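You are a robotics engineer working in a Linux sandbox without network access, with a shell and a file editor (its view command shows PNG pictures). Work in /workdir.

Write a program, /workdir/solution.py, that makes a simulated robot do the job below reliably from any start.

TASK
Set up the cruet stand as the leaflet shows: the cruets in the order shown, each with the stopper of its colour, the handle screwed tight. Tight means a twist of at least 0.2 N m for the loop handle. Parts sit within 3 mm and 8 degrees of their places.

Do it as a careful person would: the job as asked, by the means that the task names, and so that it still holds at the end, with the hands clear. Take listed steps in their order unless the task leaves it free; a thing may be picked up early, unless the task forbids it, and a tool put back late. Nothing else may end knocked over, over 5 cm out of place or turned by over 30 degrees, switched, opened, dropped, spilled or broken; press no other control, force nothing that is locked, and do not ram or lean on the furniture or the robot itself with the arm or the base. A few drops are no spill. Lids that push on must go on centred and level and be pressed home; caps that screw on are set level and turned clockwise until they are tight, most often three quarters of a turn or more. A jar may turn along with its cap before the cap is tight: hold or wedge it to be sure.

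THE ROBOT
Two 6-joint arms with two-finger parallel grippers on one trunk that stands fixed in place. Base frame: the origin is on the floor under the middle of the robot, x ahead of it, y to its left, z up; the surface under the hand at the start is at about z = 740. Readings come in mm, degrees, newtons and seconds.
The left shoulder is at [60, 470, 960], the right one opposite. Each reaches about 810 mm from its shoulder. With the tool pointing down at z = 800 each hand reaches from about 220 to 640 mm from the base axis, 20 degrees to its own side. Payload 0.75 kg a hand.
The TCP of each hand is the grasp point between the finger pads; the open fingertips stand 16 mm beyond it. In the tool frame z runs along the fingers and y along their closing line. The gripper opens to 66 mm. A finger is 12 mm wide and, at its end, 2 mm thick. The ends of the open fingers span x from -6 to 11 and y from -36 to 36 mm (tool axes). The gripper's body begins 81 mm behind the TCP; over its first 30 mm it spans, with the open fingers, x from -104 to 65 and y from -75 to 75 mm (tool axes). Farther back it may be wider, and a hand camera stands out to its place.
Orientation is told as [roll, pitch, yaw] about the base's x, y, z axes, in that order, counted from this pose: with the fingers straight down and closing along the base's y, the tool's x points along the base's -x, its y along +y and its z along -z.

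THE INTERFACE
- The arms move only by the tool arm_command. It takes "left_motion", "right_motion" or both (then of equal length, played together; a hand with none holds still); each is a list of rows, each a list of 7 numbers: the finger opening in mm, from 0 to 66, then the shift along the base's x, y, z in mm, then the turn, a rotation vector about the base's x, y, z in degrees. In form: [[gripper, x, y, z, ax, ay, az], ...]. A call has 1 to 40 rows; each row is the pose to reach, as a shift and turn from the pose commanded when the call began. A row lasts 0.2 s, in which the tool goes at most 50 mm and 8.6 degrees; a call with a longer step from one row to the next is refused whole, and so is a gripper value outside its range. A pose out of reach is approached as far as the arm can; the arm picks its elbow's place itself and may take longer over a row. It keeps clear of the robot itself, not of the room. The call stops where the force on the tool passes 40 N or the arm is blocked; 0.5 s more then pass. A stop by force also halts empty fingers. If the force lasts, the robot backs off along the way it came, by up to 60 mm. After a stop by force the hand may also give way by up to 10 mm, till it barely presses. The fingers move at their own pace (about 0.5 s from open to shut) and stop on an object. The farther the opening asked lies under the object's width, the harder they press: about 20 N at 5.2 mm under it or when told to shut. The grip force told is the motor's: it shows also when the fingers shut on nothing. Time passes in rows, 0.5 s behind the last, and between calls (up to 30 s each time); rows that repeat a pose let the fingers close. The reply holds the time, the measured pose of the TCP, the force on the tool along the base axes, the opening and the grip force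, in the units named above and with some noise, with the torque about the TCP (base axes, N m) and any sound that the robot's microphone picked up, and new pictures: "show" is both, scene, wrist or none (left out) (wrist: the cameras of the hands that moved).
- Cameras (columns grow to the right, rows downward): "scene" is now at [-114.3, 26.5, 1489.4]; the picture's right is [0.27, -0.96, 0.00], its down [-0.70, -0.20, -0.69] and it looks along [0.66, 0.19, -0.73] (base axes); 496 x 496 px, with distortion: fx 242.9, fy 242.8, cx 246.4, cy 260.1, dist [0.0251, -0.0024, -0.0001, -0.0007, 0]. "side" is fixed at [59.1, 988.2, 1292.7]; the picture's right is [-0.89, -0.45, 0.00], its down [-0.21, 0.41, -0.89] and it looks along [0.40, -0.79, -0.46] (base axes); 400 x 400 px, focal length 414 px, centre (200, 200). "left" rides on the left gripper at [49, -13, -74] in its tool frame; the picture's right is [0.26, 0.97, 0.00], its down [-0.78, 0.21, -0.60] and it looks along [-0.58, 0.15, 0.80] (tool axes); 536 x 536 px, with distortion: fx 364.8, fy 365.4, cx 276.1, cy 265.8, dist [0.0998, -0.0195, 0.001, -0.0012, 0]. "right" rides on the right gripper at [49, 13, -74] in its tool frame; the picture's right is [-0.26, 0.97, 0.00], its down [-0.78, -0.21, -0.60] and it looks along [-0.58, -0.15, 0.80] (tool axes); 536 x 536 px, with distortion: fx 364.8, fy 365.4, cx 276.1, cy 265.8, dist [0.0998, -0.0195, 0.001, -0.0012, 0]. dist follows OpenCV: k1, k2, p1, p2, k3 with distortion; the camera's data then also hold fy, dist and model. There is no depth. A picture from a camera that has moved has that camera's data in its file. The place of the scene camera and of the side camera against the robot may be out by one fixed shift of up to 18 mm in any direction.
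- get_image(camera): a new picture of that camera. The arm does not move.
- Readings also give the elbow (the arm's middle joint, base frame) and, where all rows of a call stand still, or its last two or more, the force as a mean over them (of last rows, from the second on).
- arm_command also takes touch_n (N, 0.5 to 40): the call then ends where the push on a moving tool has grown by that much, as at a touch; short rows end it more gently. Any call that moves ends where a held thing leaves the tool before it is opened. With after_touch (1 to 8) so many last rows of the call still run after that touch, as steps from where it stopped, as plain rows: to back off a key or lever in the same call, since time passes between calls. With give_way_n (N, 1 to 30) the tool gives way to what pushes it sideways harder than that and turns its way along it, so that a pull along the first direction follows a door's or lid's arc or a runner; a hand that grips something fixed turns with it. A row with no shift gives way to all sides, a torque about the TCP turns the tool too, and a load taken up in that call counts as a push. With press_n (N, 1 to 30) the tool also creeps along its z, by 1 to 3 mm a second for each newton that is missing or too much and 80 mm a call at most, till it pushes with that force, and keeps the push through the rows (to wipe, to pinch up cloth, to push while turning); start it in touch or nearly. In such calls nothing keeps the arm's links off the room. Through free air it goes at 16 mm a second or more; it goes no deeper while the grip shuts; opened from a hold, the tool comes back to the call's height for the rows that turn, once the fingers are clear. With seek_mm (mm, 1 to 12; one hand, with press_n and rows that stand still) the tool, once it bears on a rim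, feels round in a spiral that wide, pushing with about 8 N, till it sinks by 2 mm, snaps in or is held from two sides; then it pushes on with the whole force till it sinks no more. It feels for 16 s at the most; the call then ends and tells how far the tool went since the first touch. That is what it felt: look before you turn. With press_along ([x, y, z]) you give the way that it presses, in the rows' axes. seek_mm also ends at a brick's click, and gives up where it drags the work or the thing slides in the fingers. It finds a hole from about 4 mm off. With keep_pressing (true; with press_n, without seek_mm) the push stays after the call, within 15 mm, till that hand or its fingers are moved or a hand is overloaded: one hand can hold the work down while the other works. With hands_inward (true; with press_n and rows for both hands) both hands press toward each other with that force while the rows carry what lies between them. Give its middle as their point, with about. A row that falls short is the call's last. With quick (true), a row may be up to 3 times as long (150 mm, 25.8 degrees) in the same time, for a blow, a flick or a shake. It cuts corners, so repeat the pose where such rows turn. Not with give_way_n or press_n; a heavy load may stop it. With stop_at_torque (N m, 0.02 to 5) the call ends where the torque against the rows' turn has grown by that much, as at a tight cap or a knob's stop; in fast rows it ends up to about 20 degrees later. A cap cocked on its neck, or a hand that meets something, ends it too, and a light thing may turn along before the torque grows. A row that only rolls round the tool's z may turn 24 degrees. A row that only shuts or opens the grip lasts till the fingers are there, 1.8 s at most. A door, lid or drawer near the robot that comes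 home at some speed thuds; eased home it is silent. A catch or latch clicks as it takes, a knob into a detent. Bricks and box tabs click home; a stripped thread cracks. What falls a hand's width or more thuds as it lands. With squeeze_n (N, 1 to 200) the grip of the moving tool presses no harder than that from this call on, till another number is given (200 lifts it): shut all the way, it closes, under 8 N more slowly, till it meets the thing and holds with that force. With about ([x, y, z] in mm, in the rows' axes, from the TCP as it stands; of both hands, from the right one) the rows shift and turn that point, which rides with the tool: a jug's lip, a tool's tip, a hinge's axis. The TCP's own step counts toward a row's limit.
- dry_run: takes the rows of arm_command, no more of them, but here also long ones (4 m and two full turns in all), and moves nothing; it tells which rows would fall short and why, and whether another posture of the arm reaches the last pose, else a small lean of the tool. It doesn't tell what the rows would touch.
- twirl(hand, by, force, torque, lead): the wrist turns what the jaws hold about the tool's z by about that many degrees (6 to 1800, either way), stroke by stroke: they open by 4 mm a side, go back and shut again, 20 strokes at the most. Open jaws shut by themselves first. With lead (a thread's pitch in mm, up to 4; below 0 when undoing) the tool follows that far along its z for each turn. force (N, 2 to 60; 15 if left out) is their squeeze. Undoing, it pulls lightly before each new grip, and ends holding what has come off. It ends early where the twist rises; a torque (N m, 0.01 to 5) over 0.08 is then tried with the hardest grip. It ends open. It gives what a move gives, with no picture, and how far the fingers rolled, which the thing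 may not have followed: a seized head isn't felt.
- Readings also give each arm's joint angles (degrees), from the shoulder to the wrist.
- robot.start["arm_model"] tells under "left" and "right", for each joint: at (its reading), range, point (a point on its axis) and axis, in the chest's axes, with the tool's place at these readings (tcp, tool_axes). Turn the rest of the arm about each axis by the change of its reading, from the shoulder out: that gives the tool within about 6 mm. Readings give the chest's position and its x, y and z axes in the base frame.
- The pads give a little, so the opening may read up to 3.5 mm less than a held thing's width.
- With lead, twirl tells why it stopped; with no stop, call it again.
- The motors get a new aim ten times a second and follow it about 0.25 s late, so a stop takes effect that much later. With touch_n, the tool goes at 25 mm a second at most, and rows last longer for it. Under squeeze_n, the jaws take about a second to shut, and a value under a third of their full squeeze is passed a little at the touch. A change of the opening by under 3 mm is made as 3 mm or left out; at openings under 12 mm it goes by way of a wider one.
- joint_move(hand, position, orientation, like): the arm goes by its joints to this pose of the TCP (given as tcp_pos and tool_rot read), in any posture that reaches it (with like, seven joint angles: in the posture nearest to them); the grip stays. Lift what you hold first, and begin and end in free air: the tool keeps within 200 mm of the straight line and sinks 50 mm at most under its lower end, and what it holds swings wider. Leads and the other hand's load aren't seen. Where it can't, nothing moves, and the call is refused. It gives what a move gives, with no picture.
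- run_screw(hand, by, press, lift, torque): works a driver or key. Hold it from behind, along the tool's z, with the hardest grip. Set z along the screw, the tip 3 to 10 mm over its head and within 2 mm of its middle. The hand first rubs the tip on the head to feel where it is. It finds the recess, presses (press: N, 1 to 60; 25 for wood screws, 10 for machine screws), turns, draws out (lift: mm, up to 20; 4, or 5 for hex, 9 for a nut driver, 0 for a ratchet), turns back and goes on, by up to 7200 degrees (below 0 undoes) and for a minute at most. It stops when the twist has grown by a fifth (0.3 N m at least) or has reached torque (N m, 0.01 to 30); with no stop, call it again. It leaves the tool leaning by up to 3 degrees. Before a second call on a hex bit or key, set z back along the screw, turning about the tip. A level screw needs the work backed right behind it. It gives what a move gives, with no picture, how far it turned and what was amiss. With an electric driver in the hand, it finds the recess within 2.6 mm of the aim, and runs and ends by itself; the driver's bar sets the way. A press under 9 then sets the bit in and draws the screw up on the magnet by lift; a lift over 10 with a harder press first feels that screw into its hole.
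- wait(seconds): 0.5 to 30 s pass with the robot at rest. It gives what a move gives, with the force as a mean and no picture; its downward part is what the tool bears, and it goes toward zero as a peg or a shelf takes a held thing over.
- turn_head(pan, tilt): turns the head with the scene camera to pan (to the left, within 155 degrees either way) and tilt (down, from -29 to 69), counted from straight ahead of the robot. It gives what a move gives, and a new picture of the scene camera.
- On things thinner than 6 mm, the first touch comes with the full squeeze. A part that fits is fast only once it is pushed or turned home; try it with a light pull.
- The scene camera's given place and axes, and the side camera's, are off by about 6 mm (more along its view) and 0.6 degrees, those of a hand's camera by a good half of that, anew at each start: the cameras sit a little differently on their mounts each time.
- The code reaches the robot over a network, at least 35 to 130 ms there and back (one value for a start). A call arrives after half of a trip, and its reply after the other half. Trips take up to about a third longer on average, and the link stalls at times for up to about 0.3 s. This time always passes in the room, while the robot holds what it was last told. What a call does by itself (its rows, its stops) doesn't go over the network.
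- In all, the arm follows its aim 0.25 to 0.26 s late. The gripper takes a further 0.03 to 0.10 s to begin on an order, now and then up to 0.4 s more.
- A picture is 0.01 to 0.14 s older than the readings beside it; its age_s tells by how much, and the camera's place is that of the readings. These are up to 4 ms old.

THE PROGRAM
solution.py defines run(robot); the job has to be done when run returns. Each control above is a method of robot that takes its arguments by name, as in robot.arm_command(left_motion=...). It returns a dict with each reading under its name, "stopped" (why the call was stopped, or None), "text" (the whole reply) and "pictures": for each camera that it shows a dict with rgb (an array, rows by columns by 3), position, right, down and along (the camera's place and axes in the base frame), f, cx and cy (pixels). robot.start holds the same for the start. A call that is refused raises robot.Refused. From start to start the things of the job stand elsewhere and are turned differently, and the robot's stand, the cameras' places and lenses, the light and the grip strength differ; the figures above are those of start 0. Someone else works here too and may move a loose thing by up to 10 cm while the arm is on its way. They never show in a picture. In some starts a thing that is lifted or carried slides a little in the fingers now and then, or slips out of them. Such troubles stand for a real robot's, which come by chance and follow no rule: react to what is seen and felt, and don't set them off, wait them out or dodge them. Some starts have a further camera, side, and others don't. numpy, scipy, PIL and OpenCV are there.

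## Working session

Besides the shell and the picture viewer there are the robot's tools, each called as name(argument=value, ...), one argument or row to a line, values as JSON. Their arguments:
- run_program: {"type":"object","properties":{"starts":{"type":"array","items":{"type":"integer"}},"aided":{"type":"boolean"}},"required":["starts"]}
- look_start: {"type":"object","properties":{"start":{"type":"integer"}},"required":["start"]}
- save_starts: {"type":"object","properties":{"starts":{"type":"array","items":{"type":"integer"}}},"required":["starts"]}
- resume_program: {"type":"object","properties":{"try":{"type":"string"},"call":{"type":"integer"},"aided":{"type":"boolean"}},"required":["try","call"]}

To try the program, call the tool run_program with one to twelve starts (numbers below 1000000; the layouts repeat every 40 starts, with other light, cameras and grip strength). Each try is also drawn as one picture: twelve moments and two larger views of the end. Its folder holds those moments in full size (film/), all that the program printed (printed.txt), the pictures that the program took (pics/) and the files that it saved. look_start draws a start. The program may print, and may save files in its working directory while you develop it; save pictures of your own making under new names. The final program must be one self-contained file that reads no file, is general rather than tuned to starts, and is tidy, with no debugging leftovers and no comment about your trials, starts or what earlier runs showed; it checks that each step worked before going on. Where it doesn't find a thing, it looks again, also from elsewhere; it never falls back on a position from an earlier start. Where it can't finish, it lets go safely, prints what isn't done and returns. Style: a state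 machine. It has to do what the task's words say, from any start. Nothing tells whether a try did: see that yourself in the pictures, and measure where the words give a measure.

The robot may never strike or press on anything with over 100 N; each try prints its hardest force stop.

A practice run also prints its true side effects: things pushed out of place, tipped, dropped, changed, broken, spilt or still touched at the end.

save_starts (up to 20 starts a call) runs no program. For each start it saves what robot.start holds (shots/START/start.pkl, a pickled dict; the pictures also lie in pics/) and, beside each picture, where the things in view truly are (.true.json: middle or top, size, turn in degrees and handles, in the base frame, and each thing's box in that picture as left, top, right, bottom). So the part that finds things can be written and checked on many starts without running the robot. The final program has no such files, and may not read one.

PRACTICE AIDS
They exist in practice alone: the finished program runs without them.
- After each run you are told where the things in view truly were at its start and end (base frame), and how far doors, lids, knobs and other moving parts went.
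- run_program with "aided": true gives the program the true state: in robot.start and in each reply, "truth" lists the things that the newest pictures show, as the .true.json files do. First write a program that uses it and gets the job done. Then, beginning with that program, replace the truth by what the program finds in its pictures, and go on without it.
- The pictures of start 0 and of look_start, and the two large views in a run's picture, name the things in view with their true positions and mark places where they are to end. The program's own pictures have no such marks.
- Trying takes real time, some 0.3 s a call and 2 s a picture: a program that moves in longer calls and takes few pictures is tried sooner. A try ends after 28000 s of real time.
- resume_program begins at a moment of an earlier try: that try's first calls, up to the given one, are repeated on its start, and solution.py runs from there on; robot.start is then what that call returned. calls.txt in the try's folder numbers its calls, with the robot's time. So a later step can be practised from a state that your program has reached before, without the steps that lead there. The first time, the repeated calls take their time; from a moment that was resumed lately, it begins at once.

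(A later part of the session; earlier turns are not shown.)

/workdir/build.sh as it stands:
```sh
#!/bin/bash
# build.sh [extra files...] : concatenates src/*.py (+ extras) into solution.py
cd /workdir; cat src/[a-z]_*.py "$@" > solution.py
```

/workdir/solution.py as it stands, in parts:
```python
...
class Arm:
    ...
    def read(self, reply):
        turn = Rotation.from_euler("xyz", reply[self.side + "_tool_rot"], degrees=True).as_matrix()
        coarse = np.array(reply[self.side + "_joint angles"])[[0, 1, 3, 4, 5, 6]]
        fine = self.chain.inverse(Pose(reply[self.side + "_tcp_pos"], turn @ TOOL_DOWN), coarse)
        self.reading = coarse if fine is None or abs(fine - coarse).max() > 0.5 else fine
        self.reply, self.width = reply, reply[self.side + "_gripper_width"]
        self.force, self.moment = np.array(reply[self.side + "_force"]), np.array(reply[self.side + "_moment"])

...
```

```bash
cd /workdir && cat src/f_world.py src/g_find.py src/h_scene.py
```

```text
# ---------------------------------------------------------------- what is known of the things and the arms' errors

JOINT_OFFSETS = np.array([0.8, 0.8, 0.9, 2.5, 1.3, 1.5])
LOCAL_ERRORS = np.array([0.12, 0.2, 0.2, 0.25, 0.25, 0.3])


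class Thing:
    """A part of the set. It has a pose while it is known to rest somewhere, and a grip while a hand holds it."""

    def __init__(self, kind, colour=None):
        self.kind, self.colour, self.shape = kind, colour, SHAPES[kind]
        self.name = "%s %s" % (colour, kind) if colour else kind
        self.pose = self.grip = None
        self.seated, self.false_places = False, []

    @property
    def middle(self):
        return self.pose(self.shape.middle)


class World:
    """A Kalman filter over the poses of the things and the joint errors of both arms."""

    def __init__(self, arms, things):
        self.arms, self.things = arms, things
        self.block = {arm: np.arange(12) + 12 * k for k, arm in enumerate(arms)}
        self.block.update({thing: np.arange(6) + 12 * len(arms) + 6 * k for k, thing in enumerate(things)})
        self.covariance = np.diag(np.r_[np.tile(np.r_[JOINT_OFFSETS, LOCAL_ERRORS], len(arms)), np.ones(6 * len(things))] ** 2)

    def put(self, thing, pose, covariance):
        block = self.block[thing]
        self.covariance[block], self.covariance[:, block] = 0, 0
        self.covariance[np.ix_(block, block)] = covariance
        thing.pose = pose

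    def loosen(self, things, shift, turn, height=0.0):
        """These things may have slid together over the table."""
        rates = np.zeros((len(self.covariance), 3))
        for thing in things:
            arm = thing.pose(thing.shape.middle) - things[0].pose.p
            rates[self.block[thing]] = [[shift, 0, -np.radians(turn) * arm[1]], [0, shift, np.radians(turn) * arm[0]],
                                        [0, 0, 0], [0, 0, 0], [0, 0, 0], [0, 0, turn]]
            self.covariance[self.block[thing][2], self.block[thing][2]] += height ** 2
        self.covariance += rates @ rates.T

    def enter(self, shot):
        """Turns to a picture: what was learnt of the arm's local error elsewhere fades."""
        arm = shot.arm
        block, kept = self.block[arm][6:], arm.memory(shot.reading)
        self.covariance[block] *= kept
        self.covariance[:, block] *= kept
        self.covariance[block, block] += (1 - kept ** 2) * LOCAL_ERRORS ** 2
        arm.local, arm.anchor = arm.local * kept, shot.reading
        shot.locate()

    def rates(self, shot, thing):
        """How each error moves the thing as the camera sees it."""
        points, axes, _ = shot.arm.chain.links(shot.angles)
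        joints = np.r_[np.radians(np.cross(axes, thing.middle - points)).T, axes.T]
        rates = np.zeros((6, len(self.covariance)))
        rates[:, self.block[shot.arm]], rates[:, self.block[thing]] = np.tile(-joints, 2), np.eye(6)
        return rates

    def doubt(self, shot, thing):
        rates = self.rates(shot, thing)
        return rates @ self.covariance @ rates.T + spread(0.5, 0.5)

    def learn(self, shot, thing, sighting):
        """Takes a sighting in, unless it is at odds with what is known."""
        sight = sighting.pose(thing.shape.middle) - shot.pose.p
        noise = np.linalg.inv(sighting.information + np.linalg.inv(spread(30, 30)))
        miss = pose_change(thing.pose, sighting.pose, thing.shape) + noise @ sighting.pull
        noise += spread(0.15 + 0.001 * norm(sight), 0.5)
        noise[:3, :3] += np.outer(sight, sight) * (0.008 + 0.4 / thing.shape.area ** 0.5 * norm(sight) / 200) ** 2
        rates = self.rates(shot, thing)
        weight = np.linalg.inv(rates @ self.covariance @ rates.T + noise)
        if miss @ weight @ miss > 30:
            return False
        gain = self.covariance @ rates.T @ weight
        change = gain @ miss
        self.covariance -= gain @ rates @ self.covariance
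        self.covariance = (self.covariance + self.covariance.T) / 2
        for arm in self.arms:
            arm.offset, arm.local = arm.offset + change[self.block[arm][:6]], arm.local + change[self.block[arm][6:]]
        for each in self.things:
            if each.pose:
                each.pose = changed_pose(each.pose, change[self.block[each]], each.shape)
        shot.locate()
        return True

    def blockers(self, shot, apart=None):
        placed = [(thing.shape, thing.pose) for thing in self.things if thing.pose and thing is not apart]
        held = [(thing.shape, shot.tool @ thing.grip) for thing in [shot.arm.held] if thing and thing is not apart]
        return [(make_fingers(shot.width, 0.6), shot.tool)] + held + placed

    def sight(self, shot, thing):
        """Fits a thing near where it is thought to be."""
        doubt, blockers = self.doubt(shot, thing), self.blockers(shot, thing)
        pose = shot.slide(thing.shape, thing.pose, 3 * np.sqrt(np.linalg.eigvalsh(doubt[:3, :3])[-1]), blockers)
        return shot.fit(thing.shape, thing.pose, doubt, blockers, pose)


# ---------------------------------------------------------------- finding things anywhere in a picture

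TINTS = {"blue": (-0.32, 0.37), "yellow": (0.11, -0.65), "green": (-0.38, -0.19), "pink": (0.41, 0.06)}
LYING = {"cruet": (90.0, 18.6), "stopper": (76.0, 4.9), "handle": (96.0, 13.8)}  # lean of the axis, height of the foot


def resting(kind, place, yaw, lying=False):
    """The pose of a thing on the table with its middle over place; lying, its top points along yaw."""
    lean, height = LYING[kind] if lying else (0.0, 0.0)
    R = rot_axis(2, yaw) @ rot_axis(1, lean)
    return Pose([*(place[:2] - R[:2] @ SHAPES[kind].middle), TABLE + height], R)


def table_grid(step, low=(200, -560), high=(800, 700), height=0.0):
    x, y = np.meshgrid(np.arange(low[0], high[0], step), np.arange(low[1], high[1], step), indexing="ij")
    return np.stack([x, y, np.full(x.shape, TABLE + height)], -1)


def log_colours(view):
    """Each pixel's red and blue against its green, and its brightness, as logarithms."""
    red, green, blue = np.moveaxis(np.log(cv2.GaussianBlur(view.smooth, (0, 0), 1.0) + 6), 2, 0)
    return np.dstack([red - green, blue - green, (red + green + blue) / 3])


def table_colour(view, blockers):
    points = table_grid(8, (350, -400), (580, 400)).reshape(-1, 3)
    return np.median(view.sample(log_colours(view), view.project(points[view.clear(points, blockers)])[None])[0], axis=0)


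def colour_mask(view, tints, colour):
    way = unit(TINTS[colour])
    along, across = tints[..., :2] @ way, abs(tints[..., :2] @ [way[1], -way[0]])
    mask = (along > 0.55 * norm(TINTS[colour])) & (across < 0.35 * along + 0.03) & (view.smooth.min(2) < 200)
    return cv2.morphologyEx(mask.astype(np.uint8), cv2.MORPH_CLOSE, np.ones((5, 5), np.uint8))


def centroid(mask):
    moments = cv2.moments(mask.view(np.uint8))
    return np.array([moments["m10"], moments["m01"]]) / max(moments["m00"], 1)


def find_coloured(view, kind, mask, blockers, wall):
    """Poses, standing or lying, in which a cruet or stopper covers blobs of the mask, each with its overlap."""
    shape, found = SHAPES[kind], []
    open_view = ~view.silhouette(blockers)
    count, labels, stats, centres = cv2.connectedComponentsWithStats(mask & open_view)
    for label in range(1, count):
        middle = view.on_level(centres[label], TABLE + 20)[0]
        scale = view.focal[0] / norm(middle - view.pose.p)
        on_bench = 180 < middle[0] < wall + 2 * shape.middle[2] and -560 < middle[1] < 700
        if not (on_bench and 0.15 < stats[label, 4] / scale ** 2 / shape.area < 2):
            continue
        fits = []
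        for lying, yaw in [(False, 0)] + [(True, yaw) for yaw in range(0, 360, 30)]:
            pose, blob = resting(kind, middle, yaw, lying), labels == label
            for _ in range(3):
                cover = view.silhouette([(shape, pose)]) & open_view
                for other in np.flatnonzero(np.bincount(labels[cover], minlength=count) > stats[:, 4] / 2):
                    blob |= labels == other
                overlap = np.count_nonzero(cover & blob) / np.count_nonzero(cover | blob)
                goal, now = view.on_level([centroid(blob), centroid(cover)], pose(shape.middle)[2])
                pose = pose.shifted(goal - now)
            fits.append((overlap, pose))
        found += [fits[0]] + sorted(fits[1:], key=lambda fit: -fit[0])[:2]
    return [(overlap, pose) for overlap, pose in found if overlap > 0.5 and pose.p[0] < wall]


def find_by_edges(view, kind, blockers, wall, step=1.5):
    """Poses on the table in which the edges of a flat part, seen from above, agree with the picture's."""
    shape, level, found = SHAPES[kind], {"stand": DISC_TOP, "block": BLOCK_HEIGHT}.get(kind, RING_HEIGHT), []
    grid = table_grid(step, high=(wall, 700), height=level)
    pixels = view.project(grid)
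    shown = view.inside(pixels) & (view.sample(np.float32(view.silhouette(blockers)), pixels) == 0)
    if not shown.any():
        return []
    box = ndimage.find_objects(shown.astype(int))[0]
    grid, pixels, shown = grid[box], pixels[box], shown[box]
    maps = [view.scores(pixels, (view.project(grid + direction(22.5 * k)) - pixels)[..., ::-1] * [1, -1]) * shown
            for k in range(8)]
    reach = int(110 / step)
    maps = np.pad([cv2.GaussianBlur(each, (0, 0), 0.8) for each in maps], ((0, 0), (reach, reach), (reach, reach)))
    stances = {"stand": [(0, False)], "frame": [(yaw, False) for yaw in range(0, 90, 6)],
               "block": [(yaw, False) for yaw in range(0, 180, 3)],
               "handle": [(yaw, True) for yaw in range(0, 360, 10)] + [(yaw, False) for yaw in range(0, 180, 20)]}
    for yaw, lying in stances[kind]:
        pose = resting(kind, np.zeros(2), yaw, lying)
        points, tangents, _, _, drawn = shape.edges(pose.inverse()(UP * 1e4))
        low = np.flatnonzero(drawn & (abs(pose(points)[:, 2] - TABLE - level) < 6))[::2]
        total = np.zeros(shown.shape, np.float32)
        for point, tangent in zip(pose(points[low]), tangents[low] @ pose.R.T):
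            x, y = np.round(point[:2] / step).astype(int) + reach
            total += maps[round(heading(tangent) / 22.5) % 8, x:x + len(total), y:y + len(total[0])]
        best = np.unravel_index(total.argmax(), total.shape)
        found.append((total[best] / (len(low) + 30), pose.shifted(grid[best] * [1, 1, 0])))
    return sorted(found, key=lambda fit: -fit[0])[:3]


def find_plan_view(masks):
    """The centres, by colour, of four like dots at the corners of a square: the leaflet's view from above."""
    dots = []
    for mask in masks.values():
        _, labels, stats, centres = cv2.connectedComponentsWithStats(ndimage.binary_fill_holes(mask).view(np.uint8))
        dots.append([(centre, area) for centre, (_, _, width, height, area) in zip(centres[1:], stats[1:])
                     if area > 60 and area > 0.6 * width * height and 0.5 < width / height < 2])
    best, least = None, 0.25
    for four in itertools.product(*dots):
        centres, areas = (np.array(column, float) for column in zip(*four))
        order = np.argsort([heading(centre) for centre in centres - centres.mean(0)])
        a, b, c, d = centres[order]
        side = np.sqrt(abs(np.linalg.det([a - c, b - d])) / 2) + 1e-6
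        fault = norm(a - b + c - d) / side + np.log(areas).std() / 3 + abs(np.sqrt(areas.mean()) / side - 0.52)
        if fault < least:
            best, least = {list(masks)[k]: centres[k] for k in order}, fault
    return best


CELL = 4.0
MAP = table_grid(CELL)


def cells(points):
    """Indices into a map of the table."""
    index = np.clip(np.round((points[..., :2] - MAP[0, 0, :2]) / CELL).astype(int), 0, np.array(MAP.shape[:2]) - 1)
    return index[..., 0], index[..., 1]


def relief(shape, pose):
    """A map of how high the shape stands over the table."""
    heights = np.zeros(MAP.shape[:2], np.float32)
    for piece in sorted((pose(piece) for piece in shape.pieces), key=lambda piece: piece[:, 2].max()):
        outline = cv2.convexHull(np.stack(cells(piece)[::-1], 1).astype(np.int32))
        cv2.fillConvexPoly(heights, outline, float(piece[:, 2].max() - TABLE))
    return heights


# ---------------------------------------------------------------- keeping track of the scene

LEAST_SCORE = {"stand": 0.62, "frame": 0.7, "handle": 0.55, "cruet": 1.0, "stopper": 0.85, "block": 0.7}


class Scene(World):
    """Finds the things in pictures and follows them from picture to picture."""

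    def __init__(self, arms, things):
        super().__init__(arms, things)
        self.table_colour, self.order, self.wall = {}, None, 800.0
        self.parts = [thing for thing in things if thing.kind != "block"]
        self.leaflets = self.clutter = self.on_table = None

    def note(self, *words):
        pass

    def tints(self, shot):
        """The picture's colours against those of the table."""
        if shot.tints is None:
            shot.tints = log_colours(shot) - self.table_colour[shot.arm]
        return shot.tints

    def coloured(self, shot, thing, pose):
        """The share of a thing's outline that is filled with its colour."""
        cover = shot.silhouette([(thing.shape, pose)])
        if thing.kind == "cruet":
            cover &= ~shot.silhouette(self.blockers(shot, thing)[:1])
        return colour_mask(shot, self.tints(shot), thing.colour)[cover].sum() / max(cover.sum(), 1)

    def follow(self, shot, thing):
        """Sights a thing where it is thought to be. True if it is there, False if not, None if it can't be told."""
        if shot.contour(thing.shape, thing.pose, self.blockers(shot, thing))[3] < 0.3:
            return None
        sighting = self.sight(shot, thing)
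        there = sighting.match > 0.2 and (not thing.colour or self.coloured(shot, thing, sighting.pose) > 0.3)
        self.last = (sighting.match, sighting.share, there, pose_change(thing.pose, sighting.pose, thing.shape))
        if there and self.learn(shot, thing, sighting):
            return True
        return False if sighting.share > 0.7 else None

    def follow_held(self, shot):
        """Sees how the held thing sits in the fingers: it may slide along the pads and turn between them."""
        thing, tool = shot.arm.held, shot.tool
        expected, blockers = tool @ thing.grip, self.blockers(shot, thing)
        pads, middle = tool([0, 0, 9]), expected(thing.shape.middle)
        ways = np.array([np.r_[2 * tool.R[:, 0], 0, 0, 0], np.r_[2 * tool.R[:, 2], 0, 0, 0], np.r_[0, 0, 0, 3 * expected.axis],
                         4 * np.r_[np.radians(np.cross(tool.R[:, 1], middle - pads)), tool.R[:, 1]]])
        best, doubt = None, ways.T @ ways + spread(0.5, 1.0)
        for slide, turn in itertools.product((0, 4, 8), (0, -8, 8, -16, 16, -25, 25)):
            guess = expected.turned(rot(turn * tool.R[:, 1]), pads).raised(-slide)
            sighting = shot.fit(thing.shape, guess, doubt, blockers)
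            if not best or sighting.match > best.match + 0.04:
                best = sighting
            if slide == turn == 0 and (sighting.match > 0.33 or sighting.share < 0.3):
                break
        self.note("held", thing, best.match, best.share, pose_change(expected, best.pose, thing.shape))
        if best.match > 0.2:
            thing.grip = tool.inverse() @ best.pose

    def candidates(self, shot, thing):
        blockers = self.blockers(shot, thing)
        if thing.colour:
            rough = find_coloured(shot, thing.kind, colour_mask(shot, self.tints(shot), thing.colour), blockers, self.wall)
        else:
            rough = find_by_edges(shot, thing.kind, blockers, self.wall)
        for score, pose in rough:
            sighting = shot.fit(SHAPES[thing.kind], pose, spread([10, 10, 6], [2, 2, 10]), blockers)
            score = (score + sighting.match) * min(1, 0.5 + 0.6 * sighting.share) - 0.06 * bool(thing.colour and is_lying(pose))
            score -= 0.15 * sum(norm(pose(thing.shape.middle) - place) < 25 for place in thing.false_places)
            yield score, pose, sighting, shot

    def best_candidate(self, thing, shots):
        found = [candidate for shot in shots for candidate in self.candidates(shot, thing)]
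        return max((each for each in found if each[0] > LEAST_SCORE[thing.kind]), key=lambda each: each[0], default=None)

    def rest(self, thing, pose, shift, turn):
        lean = 2.5 if is_lying(pose) else 0.3
        self.put(thing, pose, spread([shift, shift, lean], [lean, lean, turn]))

    def find(self, thing, shots):
        """Looks for a thing all over these pictures."""
        for shot in shots:
            shot.locate()
        found = self.best_candidate(thing, shots)
        self.note("find", thing, found and (found[0], found[1].p, is_lying(found[1])))
        if found:
            _, pose, sighting, first = found
            thing.shape, thing.seated = SHAPES[thing.kind], False
            self.rest(thing, pose, 30, 20)
            self.enter(first)
            self.learn(first, thing, sighting)
            for shot in shots:
                if shot is not first:
                    self.enter(shot)
                    self.follow(shot, thing)
        return bool(found)

    def check_stance(self, shot, thing):
        """From close by it is plain whether a cruet or stopper stands or lies."""
        found = self.best_candidate(thing, [shot])
        if found and found[2].share > 0.7 and angle_between(found[1].axis, thing.pose.axis) > 35:
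            self.find(thing, [shot])

    def observe(self, shot):
        """Brings all that the picture shows up to date. A loose thing that is plainly gone from its place is lost."""
        self.enter(shot)
        if shot.arm.held:
            self.follow_held(shot)
        near = [thing for thing in self.things if thing.pose and norm(thing.middle - shot.pose.p) < 380]
        near.sort(key=lambda thing: norm(thing.middle - shot.pose.p) - thing.shape.area ** 0.5)
        for thing in [thing for thing in near if self.follow(shot, thing) is False]:
            if norm(thing.middle - shot.pose.p) > 300:
                continue
            self.note("missed", thing, self.last)
            self.loosen(self.assembly() if thing in self.assembly() else [thing], 5, 5)
            if self.follow(shot, thing) is False and not thing.seated and not self.find(thing, [shot]):
                self.note("lost", thing, self.last)
                thing.false_places.append(thing.middle)
                thing.pose = None

    def assembly(self):
        return [thing for thing in sorted(self.things, key=lambda thing: thing.kind != "stand")
                if thing.pose and (thing.seated or thing.kind == "stand")]

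    def post_yaw(self, shot, stand):
        """How the stand's square post is turned, within a quarter turn."""
        post, blockers = Shape([POST], 52), self.blockers(shot)
        sightings = [shot.fit(post, Pose(stand.pose.p, rot_axis(2, yaw)), spread(0.4, [0.2, 0.2, 5]), blockers, lengths=(3, 2))
                     for yaw in range(0, 90, 10)]
        return heading(max(sightings, key=lambda sighting: sighting.match).pose.R[:, 0])

    def give_post(self, stand, yaw):
        index = self.block[stand][5]
        self.covariance[index], self.covariance[:, index] = 0, 0
        self.covariance[index, index] = 3.0 ** 2
        stand.shape, stand.pose = make_stand(POST), stand.pose.turned(rot_axis(2, yaw - heading(stand.pose.R[:, 0])))

    def read_leaflet(self, shots):
        """The cruets' colours clockwise from the far left, and the line where the leaflets stand."""
        orders, places = [], []
        for shot in shots:
            shot.locate()
            open_view = ~shot.silhouette(self.blockers(shot))
            dots = find_plan_view({colour: colour_mask(shot, self.tints(shot), colour) & open_view for colour in TINTS})
            if dots:
                points = shot.on_level(list(dots.values()), TABLE + PLAN_VIEW_HEIGHT)
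                first = np.argmax(points[:, 0] + points[:, 1])
                orders.append(tuple(dots)[first:] + tuple(dots)[:first])
                places.append(points.mean(0))
        if orders:
            x, y, _ = np.median(places, axis=0)
            self.order, self.wall = max(orders, key=orders.count), x - PLAN_VIEW_SETBACK
            depth = np.where(MAP[..., 1] > y - 70, 150, 36)  # this leaflet leans back; its neighbours may lean forward
            self.leaflets = LEAFLET_HEIGHT * np.clip((MAP[..., 0] - self.wall) / depth, 0, 1)

    def map_table(self, shots):
        """Where the table is bare, and how high other things stand on it: all that no picture sees through."""
        levels = np.arange(3, 66, 6)
        voxels = np.stack([table_grid(CELL, height=level) for level in levels])
        through, against = np.zeros((2, *voxels.shape[:3]), bool)
        for shot in shots:
            shot.locate()
            tints = cv2.GaussianBlur(self.tints(shot), (0, 0), 2)
            tinge = ndimage.grey_closing(np.hypot(tints[..., 0], tints[..., 1]) + (tints[..., 2] < -1.2), 9)
            known = cv2.dilate(np.uint8(shot.silhouette(self.blockers(shot))), np.ones((11, 11), np.uint8))
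            pixels = shot.project(voxels)
            x, y = np.moveaxis(np.clip(pixels, 0, shot.size - 1).astype(int), -1, 0)
            telling = shot.inside(pixels) & (known[y, x] == 0)
            through |= telling & (tinge[y, x] < 0.05)
            against |= telling & (tinge[y, x] > 0.16)
        footprints = sum(relief(thing.shape, thing.pose) for thing in self.things if thing.pose) > 0
        labels, _ = ndimage.label(ndimage.binary_opening((through[0] | footprints) & (MAP[..., 0] < self.wall), iterations=3))
        outline = cv2.convexHull(cv2.findNonZero(np.uint8(labels == np.bincount(labels[labels > 0]).argmax())))
        self.on_table = cv2.fillConvexPoly(np.zeros(labels.shape, np.uint8), outline, 1) > 0
        solid = against & ~through & ndimage.binary_erosion(self.on_table, iterations=2)
        self.clutter = ndimage.grey_opening(np.cumprod(solid, axis=0).sum(0) * 6.0, 3)
```

```bash
cd /workdir && cat src/i_plan.py
```

```text
# ---------------------------------------------------------------- planning grasps and ways

LIFT = 105.0


def lattice(first, second, first_z, second_z):
    """Points on the faces of a block between two rectangles (x0, x1, y0, y1) at two heights."""
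    points = []
    for share in np.linspace(0, 1, int(abs(first_z - second_z) / 9) + 2):
        x0, x1, y0, y1 = np.array(first) + share * (np.array(second) - first)
        xs, ys = np.linspace(x0, x1, int((x1 - x0) / 9) + 2), np.linspace(y0, y1, int((y1 - y0) / 9) + 2)
        points += [(x, y, first_z + share * (second_z - first_z)) for x in xs for y in ys
                   if share == 0 or x in (x0, x1) or y in (y0, y1)]
    return np.array(points)


@functools.cache
def hand_points(opening):
    """The outside of the hand in the tool's frame."""
    finger = np.r_[lattice((-1, 9, 0, 2), (-24, 24, 5, 27), 16, -45), lattice((-24, 24, 5, 40), (-24, 24, 5, 40), -45, -81)]
    finger = finger + [0, opening / 2, 0]
    rail = lattice((-27, 27, -78, 78), (-27, 27, -78, 78), -78, -111)
    camera = lattice((24, 66, -35, 35), (24, 78, -35, 35), -69, -120)
    housing = lattice((-113, -24, -30, 30), (-113, -24, -30, 30), -99, -135)
    wrist = lattice((-45, 45, -45, 45), (-45, 45, -45, 45), -170, -245)[::5]
    return np.r_[finger, finger * [1, -1, 1], rail, camera, housing, wrist]


class Grasp:
    """A way to hold a part: the pads close on its axis at a height, the fingers pitched away from that axis."""

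    def __init__(self, height, depth, width, opening, pitch, seats=True, across=False):
        self.height, self.width, self.opening, self.pitch = height, width, opening, pitch
        self.seating_cost = abs(pitch - 10) / 25 if seats else np.inf
        R = tool_axes(90 * across, pitch)
        self.pad = np.array([0 if across else 1.5, 0, depth])
        self.pose = Pose(UP * height - R @ self.pad, R)


GRASPS = {
    "stand": [Grasp(30 + pitch / 20, 8, 20.6, 44, pitch) for pitch in (0, 20, 35)],
    "frame": [Grasp(13 + pitch / 10, 7, 23.2, 38, pitch) for pitch in (0, 15, 25)],
    "cruet": [Grasp(79, 10, 19.7, 42, pitch) for pitch in (8, 20, 30, 40, 48, -20, -48)]
    + [Grasp(40, 8, 37, 60, pitch) for pitch in (90, -90)],
    "stopper": [Grasp(26, 10, 19.2, 40, pitch) for pitch in (15, 28, 38, 46, -20, -36, 60, -60, 76, -76)],
    "handle": [Grasp(LOOP_CENTRE, 8, 7.4, 30, 0, across=True)]
    + [Grasp(42, 10, 11.5, 36, pitch, seats=False) for pitch in (96, -96, 72, -72, 120, -120, -138)]
    + [Grasp(42, 10, 11.5, 62, pitch, seats=False) for pitch in (52, -51, 60)]}
ANY_SPIN = range(0, 360, 15)


def is_lying(pose):
    return pose.axis[2] < 0.7


def spun(pose, spin):
    """A resting pose, set level and turned about the thing's own axis."""
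    lean = angle_between(pose.axis, UP) if is_lying(pose) else 0.0
    yaw = heading(pose.axis if lean else pose.R[:, 0])
    return Pose(pose.p, rot_axis(2, yaw) @ rot_axis(1, lean) @ rot_axis(2, spin))


def spins(kind, pose):
    """The turns about its own axis that make no difference to how a resting thing can be grasped."""
    if is_lying(pose) or kind == "handle":
        return (0, 180)
    return (0, 90, 180, 270) if kind == "frame" else ANY_SPIN


def seat_spins(kind):
    return (0, 90, 180, 270) if kind == "frame" else ANY_SPIN


def posture_cost(q):
    """How awkward a posture is: near a limit, at full stretch, or with the wrist straight."""
    if q is None or (q < JOINT_LOW + [12, 5, 26, 12, 125, 12]).any() or (q > JOINT_HIGH - [12, 5, 10, 12, 8, 12]).any():
        return np.inf
    return max(55 - q[2], 0) / 30 + max(45 - q[4], 0) / 25 + (q[3] / 110) ** 2 + (q[5] / 170) ** 4


class Terrain:
    """How high everything stands that a hand has to keep clear of."""

    def __init__(self, scene, apart=(), more=()):
        bodies = [(thing.shape, thing.pose) for thing in scene.things if thing.pose and thing not in apart]
        self.heights = np.max([scene.clutter, scene.leaflets]
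                              + [relief(*body) for body in bodies + list(more)], axis=0).astype(np.float32)
        self.tight, self.roomy = self.grown(4), self.grown(16)
        self.free = ndimage.distance_transform_edt(np.pad(scene.on_table & (self.heights == 0), 1))[1:-1, 1:-1] * CELL

    def grown(self, margin):
        kernel = cv2.getStructuringElement(cv2.MORPH_ELLIPSE, (int(2 * margin / CELL) + 1,) * 2)
        heights = cv2.dilate(self.heights, kernel)
        return TABLE + heights + margin * (heights > 0)

    def crowding(self, points, touch=np.inf):
        """Nothing with room to spare, and more the nearer the points come to something."""
        where = cells(points)
        if (points[:, 2] < self.tight[where]).any():
            return touch
        return np.count_nonzero(points[:, 2] < self.roomy[where]) ** 0.5 / 4

    def tool_cost(self, arm, tool, opening):
        """The cost of coming straight down to a tool pose."""
        low = arm.chain.inverse(tool)
        cost = posture_cost(low)
        if cost < np.inf:
            cost += self.crowding(tool(hand_points(opening)))
        if cost < np.inf:
            high = arm.chain.inverse(tool.raised(LIFT))
            cost += posture_cost(high) / 2 if high is not None and abs(high - low).max() < 60 else np.inf
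        return cost

    def best_spin(self, arm, grip, opening, pose, options):
        """The least cost, and its spin, of having a thing at a pose with the tool at grip in the thing's frame."""
        return min((self.tool_cost(arm, spun(pose, spin) @ grip, opening), spin) for spin in options)

    def spots(self, radius, count=12):
        """Roomy places on the table, the nearest to its middle first."""
        worth = np.minimum(self.free - radius, 35) - np.linalg.norm(MAP[..., :2] - [420, 100], axis=2) / 12
        worth[self.free < radius + 10] = -np.inf
        spots = []
        while len(spots) < count and worth.max() > -np.inf:
            spots.append(MAP[np.unravel_index(worth.argmax(), worth.shape)])
            worth[np.linalg.norm(MAP - spots[-1], axis=2) < 70] = -np.inf
        return spots


class Move:
    """One pick and place. Without a destination, the thing goes to its seat."""

    def __init__(self, thing, arm, grasp, spin, destination, cost):
        self.thing, self.arm, self.grasp, self.spin, self.destination, self.cost = thing, arm, grasp, spin, destination, cost
        self.tries = 0

    def tool(self):
        return spun(self.thing.pose, self.spin) @ self.grasp.pose


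def waysides(kind, terrain):
    """Poses in which a thing may be put down on its way."""
    stances = {"frame": [(yaw, False) for yaw in (0, 30, 60)],
               "handle": [(yaw, False) for yaw in (0, 45, 90, 135)]}.get(kind, [(0, False)])
    stances += [(yaw, True) for yaw in range(0, 360, 40) if kind in LYING]
    radius = {"frame": 70, "handle": 45, "cruet": 35, "stopper": 20}[kind]
    return [resting(kind, spot, yaw, lying) for spot in terrain.spots(radius) for yaw, lying in stances]


def plan_move(thing, seat, terrain, arms, aside=None, stop_cost=6.0):
    """The first move on the cheapest way to the seat, which may lead over a few stops on the table.

    With aside, a terrain, the thing is only to be put out of the way, at a stop that is free there."""
    holds = [(arm, grasp) for arm in arms for grasp in GRASPS[thing.kind]]

    def costs(ground, pose, options):
        best = [ground.best_spin(arm, grasp.pose, grasp.opening, pose, options) for arm, grasp in holds]
        return np.array([cost for cost, _ in best]), [spin for _, spin in best]

    first, first_spins = costs(terrain, thing.pose, spins(thing.kind, thing.pose))
    onward = 1.5 * costs(aside or terrain, seat, seat_spins(thing.kind))[0] + [grasp.seating_cost for _, grasp in holds]
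    destinations = [None] * len(holds)
    if first.min() < np.inf and (aside or (first + onward).min() > stop_cost + 2):
        stops = waysides(thing.kind, aside or terrain)
        table = np.reshape([costs(aside or terrain, stop, spins(thing.kind, stop))[0] for stop in stops], (-1, len(holds)))
        for leg in range(3 if stops else 0):
            by_stop = table + (table + onward).min(1, keepdims=True) + stop_cost
            for k in np.flatnonzero((by_stop.min(0) < onward) | bool(aside and leg == 2)):
                onward[k], destinations[k] = by_stop[:, k].min(), stops[by_stop[:, k].argmin()]
    k = np.argmin(first + onward)
    if (first + onward)[k] < np.inf and not (aside and destinations[k] is None):
        return Move(thing, *holds[k], first_spins[k], destinations[k], first[k] + onward[k])
    return None


STAND_RADIUS = 74.0


def screwing_cost(arm, place, terrain):
    """The cost of a half turn of the handle on a stand at this place."""
    grasp, ahead = GRASPS["handle"][0], heading(place - arm.chain.shoulder)
    tools = [Pose(place * [1, 1, 0] + UP * (TABLE + HANDLE_SEAT), rot_axis(2, ahead - turn)) @ grasp.pose
             for turn in (0, 45, 90, 135, 180)]
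    return max(terrain.tool_cost(arm, tool, grasp.opening) for tool in tools)


def slide_ways(stand, scene, arm):
    """Straight ways for the stand to places where it can be worked on, the best first, with what lies in each."""
    fixed, start, ways = Terrain(scene, scene.parts), stand.pose.p, []
    others = [(thing, MAP[relief(thing.shape, thing.pose) > 0, :2]) for thing in scene.parts if thing.pose and thing is not stand]
    for length, bearing in itertools.product(range(30, 241, 15), range(0, 360, 10)):
        way = start + np.linspace(0, length, 12)[:, None] * direction(bearing)
        room = fixed.free[cells(way)]
        if room.min() < min(room[0] - CELL, STAND_RADIUS + 10) or room[-1] < STAND_RADIUS + 10:
            continue
        cost = 2 * screwing_cost(arm, way[-1], fixed) + length / 80
        if cost < np.inf:
            gaps = {thing: cdist(way[2:, :2], footprint).min() - STAND_RADIUS for thing, footprint in others}
            blocking = [thing for thing, gap in gaps.items() if gap < 10]
            near = min([gap for gap in gaps.values() if gap >= 10] + [room[2:].min() - STAND_RADIUS, 30])
            ways.append((cost + 6 * len(blocking) + (30 - near) / 10, way, blocking))
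    return sorted(ways, key=lambda each: each[0])


def plan_slide(stand, way, terrain, arms):
    """The stand is too heavy to lift: the best hold for sliding it along a way."""
    def cost(arm, grasp, spin):
        tools = [Pose(point, spun(stand.pose, spin).R) @ grasp.pose for point in way[[0, 4, 8, -1]]]
        return grasp.pitch / 25 + max(terrain.tool_cost(arm, tool, grasp.opening) for tool in tools)

    moves = [Move(stand, *hold, Pose(way[-1], stand.pose.R), cost(*hold))
             for hold in itertools.product(arms, GRASPS["stand"], ANY_SPIN)]
    return min((move for move in moves if move.cost < np.inf), key=lambda move: move.cost, default=None)
```

```bash
cd /workdir && cat src/j_job.py
```

```text
# ---------------------------------------------------------------- the job, a state machine

STEPS = ("frame", "cruet", "stopper", "handle")
ENTRY = {"frame": STUD_TOP - FRAME_SEAT, "cruet": FRAME_SEAT + RING_HEIGHT - DISC_TOP, "stopper": PEG_LENGTH,
         "handle": STUD_TOP - HANDLE_SEAT}  # how far over its seat a part first meets the stand
THREAD = 3.6  # how far over its seat the handle rests on the thread
LOOKOUTS = [(330, 70, -15, -15), (420, 130, -15, 5), (390, 200, -5, -25), (430, 320, 15, -10), (380, 400, -15, -25)]
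TIGHT = 0.35
MOST_SETBACKS, MOST_SURVEYS, MOST_MOVES = 25, 8, 90


class Job:
    """Each state is a method that returns the next state."""

    def __init__(self, robot):
        self.arms = [Arm(robot, "left"), Arm(robot, "right")]
        self.stand, self.frame, self.handle, self.block = (Thing(kind) for kind in ("stand", "frame", "handle", "block"))
        self.cruets, self.stoppers = ({colour: Thing(kind, colour) for colour in TINTS} for kind in ("cruet", "stopper"))
        self.scene = Scene(self.arms, [*self.cruets.values(), self.stand, self.frame, self.block, *self.stoppers.values(), self.handle])
        self.arm, self.move, self.shots = None, None, []
        self.first_ring, self.unchecked, self.tight = 45.0, [self.handle, *self.stoppers.values()], False
        self.setbacks = self.surveys = self.moves = 0

    def run(self):
        state = self.survey
        while state:
            try:
                state = self.step(state)
            except Setback as setback:
                print("Setback:", setback)
                self.setbacks += 1
                state = self.recover if self.setbacks <= MOST_SETBACKS else self.finish

    def step(self, state):
        return state()

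    # ------------------------------------------------------------ helpers

    def seat(self, thing, base=None):
        """Where a part belongs, going by the parts under it, or on a stand at base."""
        stand = base or self.stand.pose
        floor = stand.p[2]
        if thing.kind in ("frame", "handle"):
            height = FRAME_SEAT if thing is self.frame else HANDLE_SEAT
            return Pose([*stand([0, 0, POST_TOP + 8])[:2], floor + height], spun(stand, 0).R)
        frame = self.frame.pose if self.frame.seated else stand
        first = np.argmax([frame.R @ ring @ direction(self.first_ring) for ring in RINGS])
        place = frame(RINGS[(first + self.scene.order.index(thing.colour)) % 4])
        if thing.kind == "cruet":
            return Pose([*place[:2], floor + DISC_TOP])
        cruet = self.cruets[thing.colour]
        mouth = cruet.pose([0, 0, CRUET_HEIGHT]) if cruet.seated else [*place[:2], floor + DISC_TOP + CRUET_HEIGHT]
        return Pose(mouth - PEG_LENGTH * UP)

    def sits(self, thing, pose, within):
        miss = pose.p - self.seat(thing).p
        return norm(miss[:2]) < 4 and miss[2] < within + THREAD * (thing is self.handle) and angle_between(pose.axis, UP) < 8

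    def look(self):
        shot = self.arm.take_picture()
        self.scene.observe(shot)
        return shot

    def use(self, arm):
        """Parks the other arm, out to its own side."""
        for other in self.arms:
            park = Pose([370, -440 * other.chain.sign, 1020], tool_axes(0))
            if other is not arm and norm(other.pose.p - park.p) > 70:
                other.opening = 66.0
                self.travel(other, park)
        self.arm = arm

    def travel(self, arm, tool):
        """Swings to a tool pose, rising and drawing back on the way as far as needed."""
        start, goal = arm.angles, arm.chain.inverse(tool)
        if goal is None:
            raise Setback("a pose is out of reach")
        if self.scene.clutter is None:
            return arm.run(arm.arc(goal))
        terrain, points = Terrain(self.scene), hand_points(66)
        if arm.held:
            points = np.r_[points, arm.held.grip(np.concatenate(arm.held.shape.pieces))[::3]]
        best, least = None, np.inf
        for rise, back in itertools.product((0, 25, 50, 80, 120), (0, 30, 70)):
            path = arm.arc(goal, np.array([-back, 0, rise]))
            if path and (rise + back) / 60 < least:
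                cost = (rise + back) / 60 + max(terrain.crowding(arm.chain.forward(q)(points), 1e3) for q in path[1:-1])
                best, least = (path, cost) if cost < least else (best, least)
        if least > 1e3:
            raise Setback("there is no free way for the %s arm" % arm.side)
        arm.run(best)

    def rise(self, height):
        """Straight up to this height of the hand, or as near as the arm reaches."""
        for z in np.arange(height, self.arm.pose.p[2] + 5, -10):
            tool = Pose([*self.arm.pose.p[:2], z], self.arm.pose.R)
            if self.arm.chain.inverse(tool.raised(8)) is not None:
                return self.arm.go(tool, 15)

    def press_down(self, tool, arrived):
        """Down toward a tool pose until it has arrived or bears on something."""
        for touch in (10, 14):
            before = self.arm.pose.p[2]
            stopped = self.arm.follow(self.arm.line(tool, 2.5), touch_n=touch)
            self.check_hold()
            if not stopped or arrived() or before - self.arm.pose.p[2] < 1:
                break

    def check_hold(self):
        if self.arm.held and self.arm.width < self.move.grasp.width / 3:
            raise Setback("the %s slipped out of the fingers" % self.arm.held.name)

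    def release(self, pose):
        """Lets the held thing go at this pose, and looks at it from above."""
        arm, thing = self.arm, self.arm.held
        arm.relax()
        arm.set_opening(self.move.grasp.opening)
        arm.held, height = None, arm.pose.p[2]
        self.scene.rest(thing, pose, 2, 4)
        self.scene.loosen([thing], 0, 0, 1.5 * thing.seated)
        self.rise(height + 45)
        arm.opening = 66.0
        arm.set_opening(66.0)
        self.look()
        self.rise(height + LIFT)

    # ------------------------------------------------------------ states

    def survey(self):
        """Looks over the table with both hands, from other places each time, for all that is missing."""
        scene, shots = self.scene, []
        if self.surveys == MOST_SURVEYS:
            return self.finish
        shift, turn = [(0, 0, 0), (-20, 40, -20), (20, -10, -30)][self.surveys % 3], (0, 25, -20)[self.surveys % 3]
        self.surveys += 1
        for arm in self.arms:
            self.use(arm)
            arm.opening, mirror = 66.0, -arm.chain.sign
            for x, y, yaw, tilt in LOOKOUTS:
                self.travel(arm, Pose(np.add([x, y, 1000], shift) * [1, mirror, 1], tool_axes((yaw + turn) * mirror, tilt)))
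                shots.append(arm.take_picture())
            if arm not in scene.table_colour:
                scene.table_colour[arm] = np.median([table_colour(shot, scene.blockers(shot)) for shot in shots[-5:]], axis=0)
        for shot in shots:
            scene.observe(shot)
        for thing in scene.things:
            if thing is self.block and not scene.order:
                scene.read_leaflet(shots)
            if not thing.pose:
                scene.find(thing, shots)
        self.shots += shots
        if not scene.order or not all(thing.pose for thing in scene.parts):
            return self.survey
        if scene.clutter is None:
            scene.map_table(self.shots)
        self.shots = []
        return self.choose

    def choose(self):
        """Picks the next thing to do: the first of the leaflet's steps that isn't done."""
        scene = self.scene
        if not all(thing.pose for thing in scene.parts):
            return self.survey
        waiting = [thing for kind in STEPS for thing in scene.parts if thing.kind == kind and not thing.seated]
        if not waiting:
            return self.inspect
        self.moves += 1
        if self.moves > MOST_MOVES:
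            return self.finish
        worker = min(self.arms, key=lambda arm: norm(arm.chain.shoulder - self.frame.middle))
        if not self.frame.seated and screwing_cost(worker, self.stand.pose.p, Terrain(scene, scene.parts)) > 2.5:
            self.move = self.make_way(worker)
        elif not self.frame.seated and self.stand.shape is SHAPES["stand"]:
            self.use(worker)
            return self.study_post
        else:
            step = sorted((thing for thing in waiting if thing.kind == waiting[0].kind), key=lambda thing: norm(thing.middle - self.stand.middle))
            moves = (plan_move(thing, self.seat(thing), Terrain(scene, [thing]), self.arms) for thing in step)
            self.move = (self.frame.seated and self.clear_ahead()) or next(filter(None, moves), None)
        if not self.move:
            raise Setback("no way to grasp the %s was found" % waiting[0].name)
        return self.approach

    def make_way(self, worker):
        """The slide of the stand into good reach, or first the move of a thing that lies in its way."""
        for _, way, blocking in slide_ways(self.stand, self.scene, worker)[:10]:
            move = plan_slide(self.stand, way, Terrain(self.scene, [self.stand] + blocking), self.arms)
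            if move and blocking:
                thing, swept = blocking[0], [(self.stand.shape, Pose(point)) for point in way]
                move = plan_move(thing, self.seat(thing, move.destination), Terrain(self.scene, [thing]), self.arms,
                                 Terrain(self.scene, [thing], swept))
            if move:
                return move
        return None

    def clear_ahead(self):
        """The move of a thing that would be hard to get at once the cruets are on the stand."""
        while self.unchecked:
            thing = self.unchecked.pop()
            later = [each for each in (*self.cruets.values(), *self.stoppers.values()) if each is not thing]
            now = Terrain(self.scene, [thing])
            loaded = Terrain(self.scene, [thing] + later, [(each.shape, self.seat(each)) for each in later])
            then = plan_move(thing, self.seat(thing), loaded, self.arms)
            if not then or then.cost > 12:
                move = plan_move(thing, self.seat(thing), now, self.arms, Terrain(self.scene, [thing], [(each.shape, self.seat(each)) for each in later]))
                if move and (not then or move.cost < then.cost - 2):
                    return move
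        return None

    def study_post(self):
        """Looks at the square post from several sides until two views agree on how it is turned."""
        stand, arm, yaws = self.stand, self.arm, []
        terrain, over = Terrain(self.scene, [stand]), GRASPS["stand"][0].pose.raised(50)
        costs, arm.opening = {spin: terrain.tool_cost(arm, spun(stand.pose, spin) @ over, 66) for spin in ANY_SPIN}, 66.0
        for _ in range(4):
            spin = min(costs, key=costs.get)
            if costs[spin] == np.inf:
                break
            costs = {other: cost + 3 * (abs(wrap(other - spin)) < 40) for other, cost in costs.items()}
            for height in (60, 0):
                (arm.go if height == 0 else functools.partial(self.travel, arm))((spun(stand.pose, spin) @ over).raised(height))
                before, shot = stand.middle, self.look()
                if not stand.pose or norm(stand.middle - before) > 20:
                    return self.withdraw
            yaw = self.scene.post_yaw(shot, stand)
            self.rise(arm.pose.p[2] + 60)
            agreeing = [other for other, _ in yaws if abs(wrap(other - yaw, 90)) < 7]
            yaws.append((yaw, shot))
            self.scene.note("post", yaw)
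            if agreeing:
                self.scene.give_post(stand, yaw + wrap(agreeing[0] - yaw, 90) / 2)
                for _, shot in yaws:
                    self.scene.enter(shot)
                    self.scene.follow(shot, stand)
                return self.choose
        raise Setback("the post could not be made out")

    def approach(self):
        """Brings the open fingers round the thing, looking on the way down whether it is still there."""
        move, thing, arm = self.move, self.move.thing, self.move.arm
        self.use(arm)
        planned, arm.opening = move.tool(), 66.0

        def still_there():
            shot = self.look()
            if thing.pose and thing.colour and arm.pose.p[2] > planned.p[2] + 60:
                self.scene.check_stance(shot, thing)
            return thing.pose and norm(move.tool().p - planned.p) < 20 and norm(rotvec(move.tool().R @ planned.R.T)) < 20

        self.travel(arm, planned.raised(LIFT))
        if not still_there():
            return self.choose
        arm.go(move.tool().raised(40))
        if not still_there() or Terrain(self.scene, [thing]).crowding(move.tool()(hand_points(move.grasp.opening))) == np.inf:
            return self.withdraw
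        planned, arm.opening = move.tool(), move.grasp.opening
        arm.go(planned.raised(28), 6)
        arm.settle(planned.raised(26), within=1.2, height_within=6)
        stopped = arm.follow(arm.line(planned, 4), touch_n=16)
        if stopped and arm.pose.p[2] > planned.p[2] + 5:
            raise Setback("the fingers met something over the %s" % thing.name)
        arm.settle(planned, within=1.0, height_within=1.5)
        if not still_there() or norm(move.tool().p - planned.p) > 7:
            return self.withdraw
        arm.settle(move.tool(), within=1.0, height_within=1.5)
        return self.grip

    def withdraw(self):
        self.rise(TABLE + 190)
        return self.choose

    def grip(self):
        arm, thing, grasp = self.arm, self.move.thing, self.move.grasp
        held = spun(thing.pose, self.move.spin)
        self.scene.note("grip", thing, arm.pose.inverse()(self.move.tool().p), rotvec(arm.pose.R @ self.move.tool().R.T))
        arm.set_opening(0)
        if abs(arm.width - grasp.width) > 3:
            width = arm.width
            arm.set_opening(grasp.opening)
            raise Setback("the fingers closed to %.1f mm on the %s" % (width, thing.name))
        grip = arm.pose.inverse() @ held
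        pads = grip([0, 0, grasp.height])
        thing.grip = grip.turned(swing(grip.axis, grip.axis * [1, 0, 1]), pads).shifted([0, -pads[1], 0])
        arm.held, thing.pose, thing.seated = thing, None, False
        if thing is self.stand:
            return self.slide
        height = arm.pose.p[2]
        self.rise(height + 40)
        self.check_hold()
        self.look()
        self.rise(height + LIFT)
        return self.carry

    def slide(self):
        """Slides the stand over the table. It trails behind the command, so the hand goes on until it is there."""
        arm, stand, goal = self.arm, self.stand, self.move.destination.p
        aim = arm.pose.raised(3)
        for _ in range(4):
            miss = (goal - (arm.pose @ stand.grip).p) * [1, 1, 0]
            if norm(miss) < 6:
                break
            start, aim = aim, aim.shifted(miss)
            count = int(norm(miss) / 5) + 2
            arm.run([arm.solve(start.toward(aim, k / count)) for k in range(1, count + 1)])
        arm.relax()
        self.look()
        pose = arm.pose @ stand.grip
        stand.shape = SHAPES["stand"]
        self.release(Pose([*pose.p[:2], TABLE]))
        return self.choose

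    def carry(self):
        """Takes the held thing over its seat or its stop, or to another stop if the hand can't get there."""
        arm, thing, move = self.arm, self.arm.held, self.move
        self.check_hold()
        terrain, hold = Terrain(self.scene), (arm, thing.grip.inverse(), move.grasp.opening)
        cost = np.inf
        if move.destination:
            if terrain.free[cells(move.destination(thing.shape.middle))] > 20:
                cost, move.spin = terrain.best_spin(*hold, move.destination, spins(thing.kind, move.destination))
        elif self.stand.pose and move.tries < 3:
            cost, move.spin = terrain.best_spin(*hold, self.seat(thing), self.seat_spins(thing))
        if cost == np.inf:
            stops = [(*terrain.best_spin(*hold, stop, spins(thing.kind, stop)), stop) for stop in waysides(thing.kind, terrain)]
            cost, move.spin, move.destination = min(stops, key=lambda each: each[0] + 3 * is_lying(each[2]), default=(np.inf, 0, None))
            if cost == np.inf:
                raise Setback("there is no place for the %s" % thing.name)
        self.travel(arm, self.tool_over(LIFT))
        return self.set_down if move.destination else self.insert

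    def seat_spins(self, thing):
        """The handle goes on with the wrist wound back for a stroke."""
        if thing is not self.handle:
            return seat_spins(thing.kind)
        ahead = heading(self.stand.pose.p - self.arm.chain.shoulder) - heading(self.stand.pose.R[:, 0])
        return [ahead - turn for turn in (0, 20)]

    def tool_over(self, height):
        """The tool pose that has the held thing so high over where it is going."""
        thing = self.arm.held
        return spun(self.move.destination or self.seat(thing), self.move.spin).raised(height) @ thing.grip.inverse()

    def height_left(self):
        thing = self.arm.held
        return (self.arm.pose @ thing.grip).p[2] - (self.move.destination or self.seat(thing)).p[2]

    def set_down(self):
        arm, thing = self.arm, self.arm.held
        arm.go(self.tool_over(35))
        self.look()
        arm.go(self.tool_over(10), 8)
        arm.settle(self.tool_over(8), within=3, height_within=4)
        self.press_down(self.tool_over(-4), lambda: self.height_left() < 1.5)
        if self.height_left() > 5:
            raise Setback("the %s met something over the table" % thing.name)
        pose = arm.pose @ thing.grip
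        lying = is_lying(pose)
        self.release(resting(thing.kind, pose(thing.shape.middle), heading(pose.axis if lying else pose.R[:, 0]), lying))
        return self.choose

    def insert(self):
        """Lines the held part up with its seat by sight, lowers it and presses it home."""
        arm, thing = self.arm, self.arm.held
        entry, depth = ENTRY[thing.kind], THREAD * (thing is self.handle)
        self.move.tries += 1
        for height in (entry + 35, entry + 10):
            before = self.seat(thing).p
            arm.go(self.tool_over(height), 15)
            self.check_hold()
            self.look()
            if not self.stand.pose or norm(self.seat(thing).p - before) > 20:
                raise Setback("the stand is not where it was")
        arm.settle(self.tool_over(entry + 8), thing.grip.p, height_within=4)
        arm.go(self.tool_over(entry + 4), 4)
        arm.settle(self.tool_over(entry + 3), thing.grip.p)
        self.scene.note("entry", thing, (arm.pose @ thing.grip).p - self.seat(thing).p)
        self.press_down(self.tool_over(depth - 6), lambda: self.height_left() < depth + 3)
        self.scene.note("down", thing, self.height_left())
        arm.follow([arm.angles] * 8, press_n=8, press_along=[0, 0, -1])
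        self.scene.note("pressed", thing, self.height_left())
        if self.height_left() > depth + 3.5:
            arm.follow([arm.angles] * 4, press_n=8, seek_mm=3, press_along=[0, 0, -1])
            self.scene.note("sought", thing, self.height_left())
        self.check_hold()
        self.scene.loosen(self.scene.assembly(), 1, 1)
        self.look()
        pose = arm.pose @ thing.grip
        self.scene.note("in", thing, pose.p - self.seat(thing).p, angle_between(pose.axis, UP))
        if not self.sits(thing, pose, 2.5):
            raise Setback("the %s did not go home" % thing.name)
        if thing is self.handle:
            return self.screw
        thing.seated = True
        self.release(spun(Pose([*pose.p[:2], self.seat(thing).p[2]], pose.R), 0))
        thing.seated = bool(thing.pose) and self.sits(thing, thing.pose, 2.5)
        if thing is self.frame and thing.seated:
            self.first_ring = heading(self.seat(self.cruets[self.scene.order[0]]).p - thing.pose.p)
        return self.choose

    def screw(self):
        """Turns the handle clockwise, a half turn and a new grip at a time, until the twist stops the wrist."""
        arm, handle, turned = self.arm, self.handle, 0.0
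        for _ in range(14):
            start = arm.angles
            stopped = arm.follow(arm.roll(180, 5), stop_at_torque=TIGHT - 0.05)
            stroke = abs(arm.angles - start)[5]
            turned += stroke
            self.check_hold()
            self.scene.note("stroke", stroke, stopped, arm.moment, arm.pose.p)
            if stopped:
                break
            arm.set_opening(62)
            arm.run(arm.roll(-stroke if stroke > 180 else -180, 8))
            handle.grip, arm.held = None, None
            self.scene.loosen(self.scene.assembly(), 1.5, 2)
            self.look()
            pose = Pose(self.seat(handle).raised(max(THREAD - turned / 360, 0)).p, arm.pose.R @ self.move.grasp.pose.R.T)
            tool = spun(pose, 0) @ self.move.grasp.pose
            arm.settle(tool, within=1.0, height_within=2)
            arm.set_opening(0)
            handle.grip, arm.held = arm.pose.inverse() @ spun(pose, 0), handle
        for _ in range(2):
            start = arm.angles
            stopped = arm.follow(arm.roll(30, 1.5), stop_at_torque=TIGHT)
            self.scene.note("tighten", abs(arm.angles - start)[5], stopped, arm.moment)
        self.tight = bool(stopped) and turned > 720
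        handle.seated = True
        self.scene.loosen(self.scene.assembly(), 2, 8)
        self.release(spun(Pose(self.seat(handle).p, (arm.pose @ handle.grip).R), 0))
        return self.choose

    def inspect(self):
        """Looks the finished stand over once more."""
        return self.finish

    def recover(self):
        """After a setback: up and away, and on with the held thing or with a fresh look."""
        arm = self.arm
        arm.relax()
        arm.follow([arm.angles] * 3)
        if arm.held is self.stand:
            self.release(Pose([*(arm.pose @ self.stand.grip).p[:2], TABLE]))
        elif arm.held and arm.width < self.move.grasp.width / 3:
            arm.held = None
        elif not arm.held and arm.opening == 0:
            arm.set_opening(self.move.grasp.opening)
        self.rise(max(TABLE + 190, min(arm.pose.p[2] + 70, 990)))
        self.scene.loosen(self.scene.assembly(), 2, 2)
        if not arm.held:
            arm.set_opening(66.0)
        if self.scene.clutter is not None:
            self.look()
        return self.carry if arm.held else self.choose if self.scene.clutter is not None else self.survey

    def finish(self):
        undone = [thing.name for thing in self.scene.parts if thing is not self.stand and not thing.seated]
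        print("Not in place: " + ", ".join(undone) if undone else "Done." if self.tight else "The handle is not tight.")
        with contextlib.suppress(Setback):
            self.use(None)


def run(robot):
    Job(robot).run()
```

```bash
cd /workdir && ./build.sh dev.py && python3 -c "import ast;ast.parse(open('solution.py').read())" && ls runs | tail -3
```

```text
020_start5
020_start6
020_start7
```

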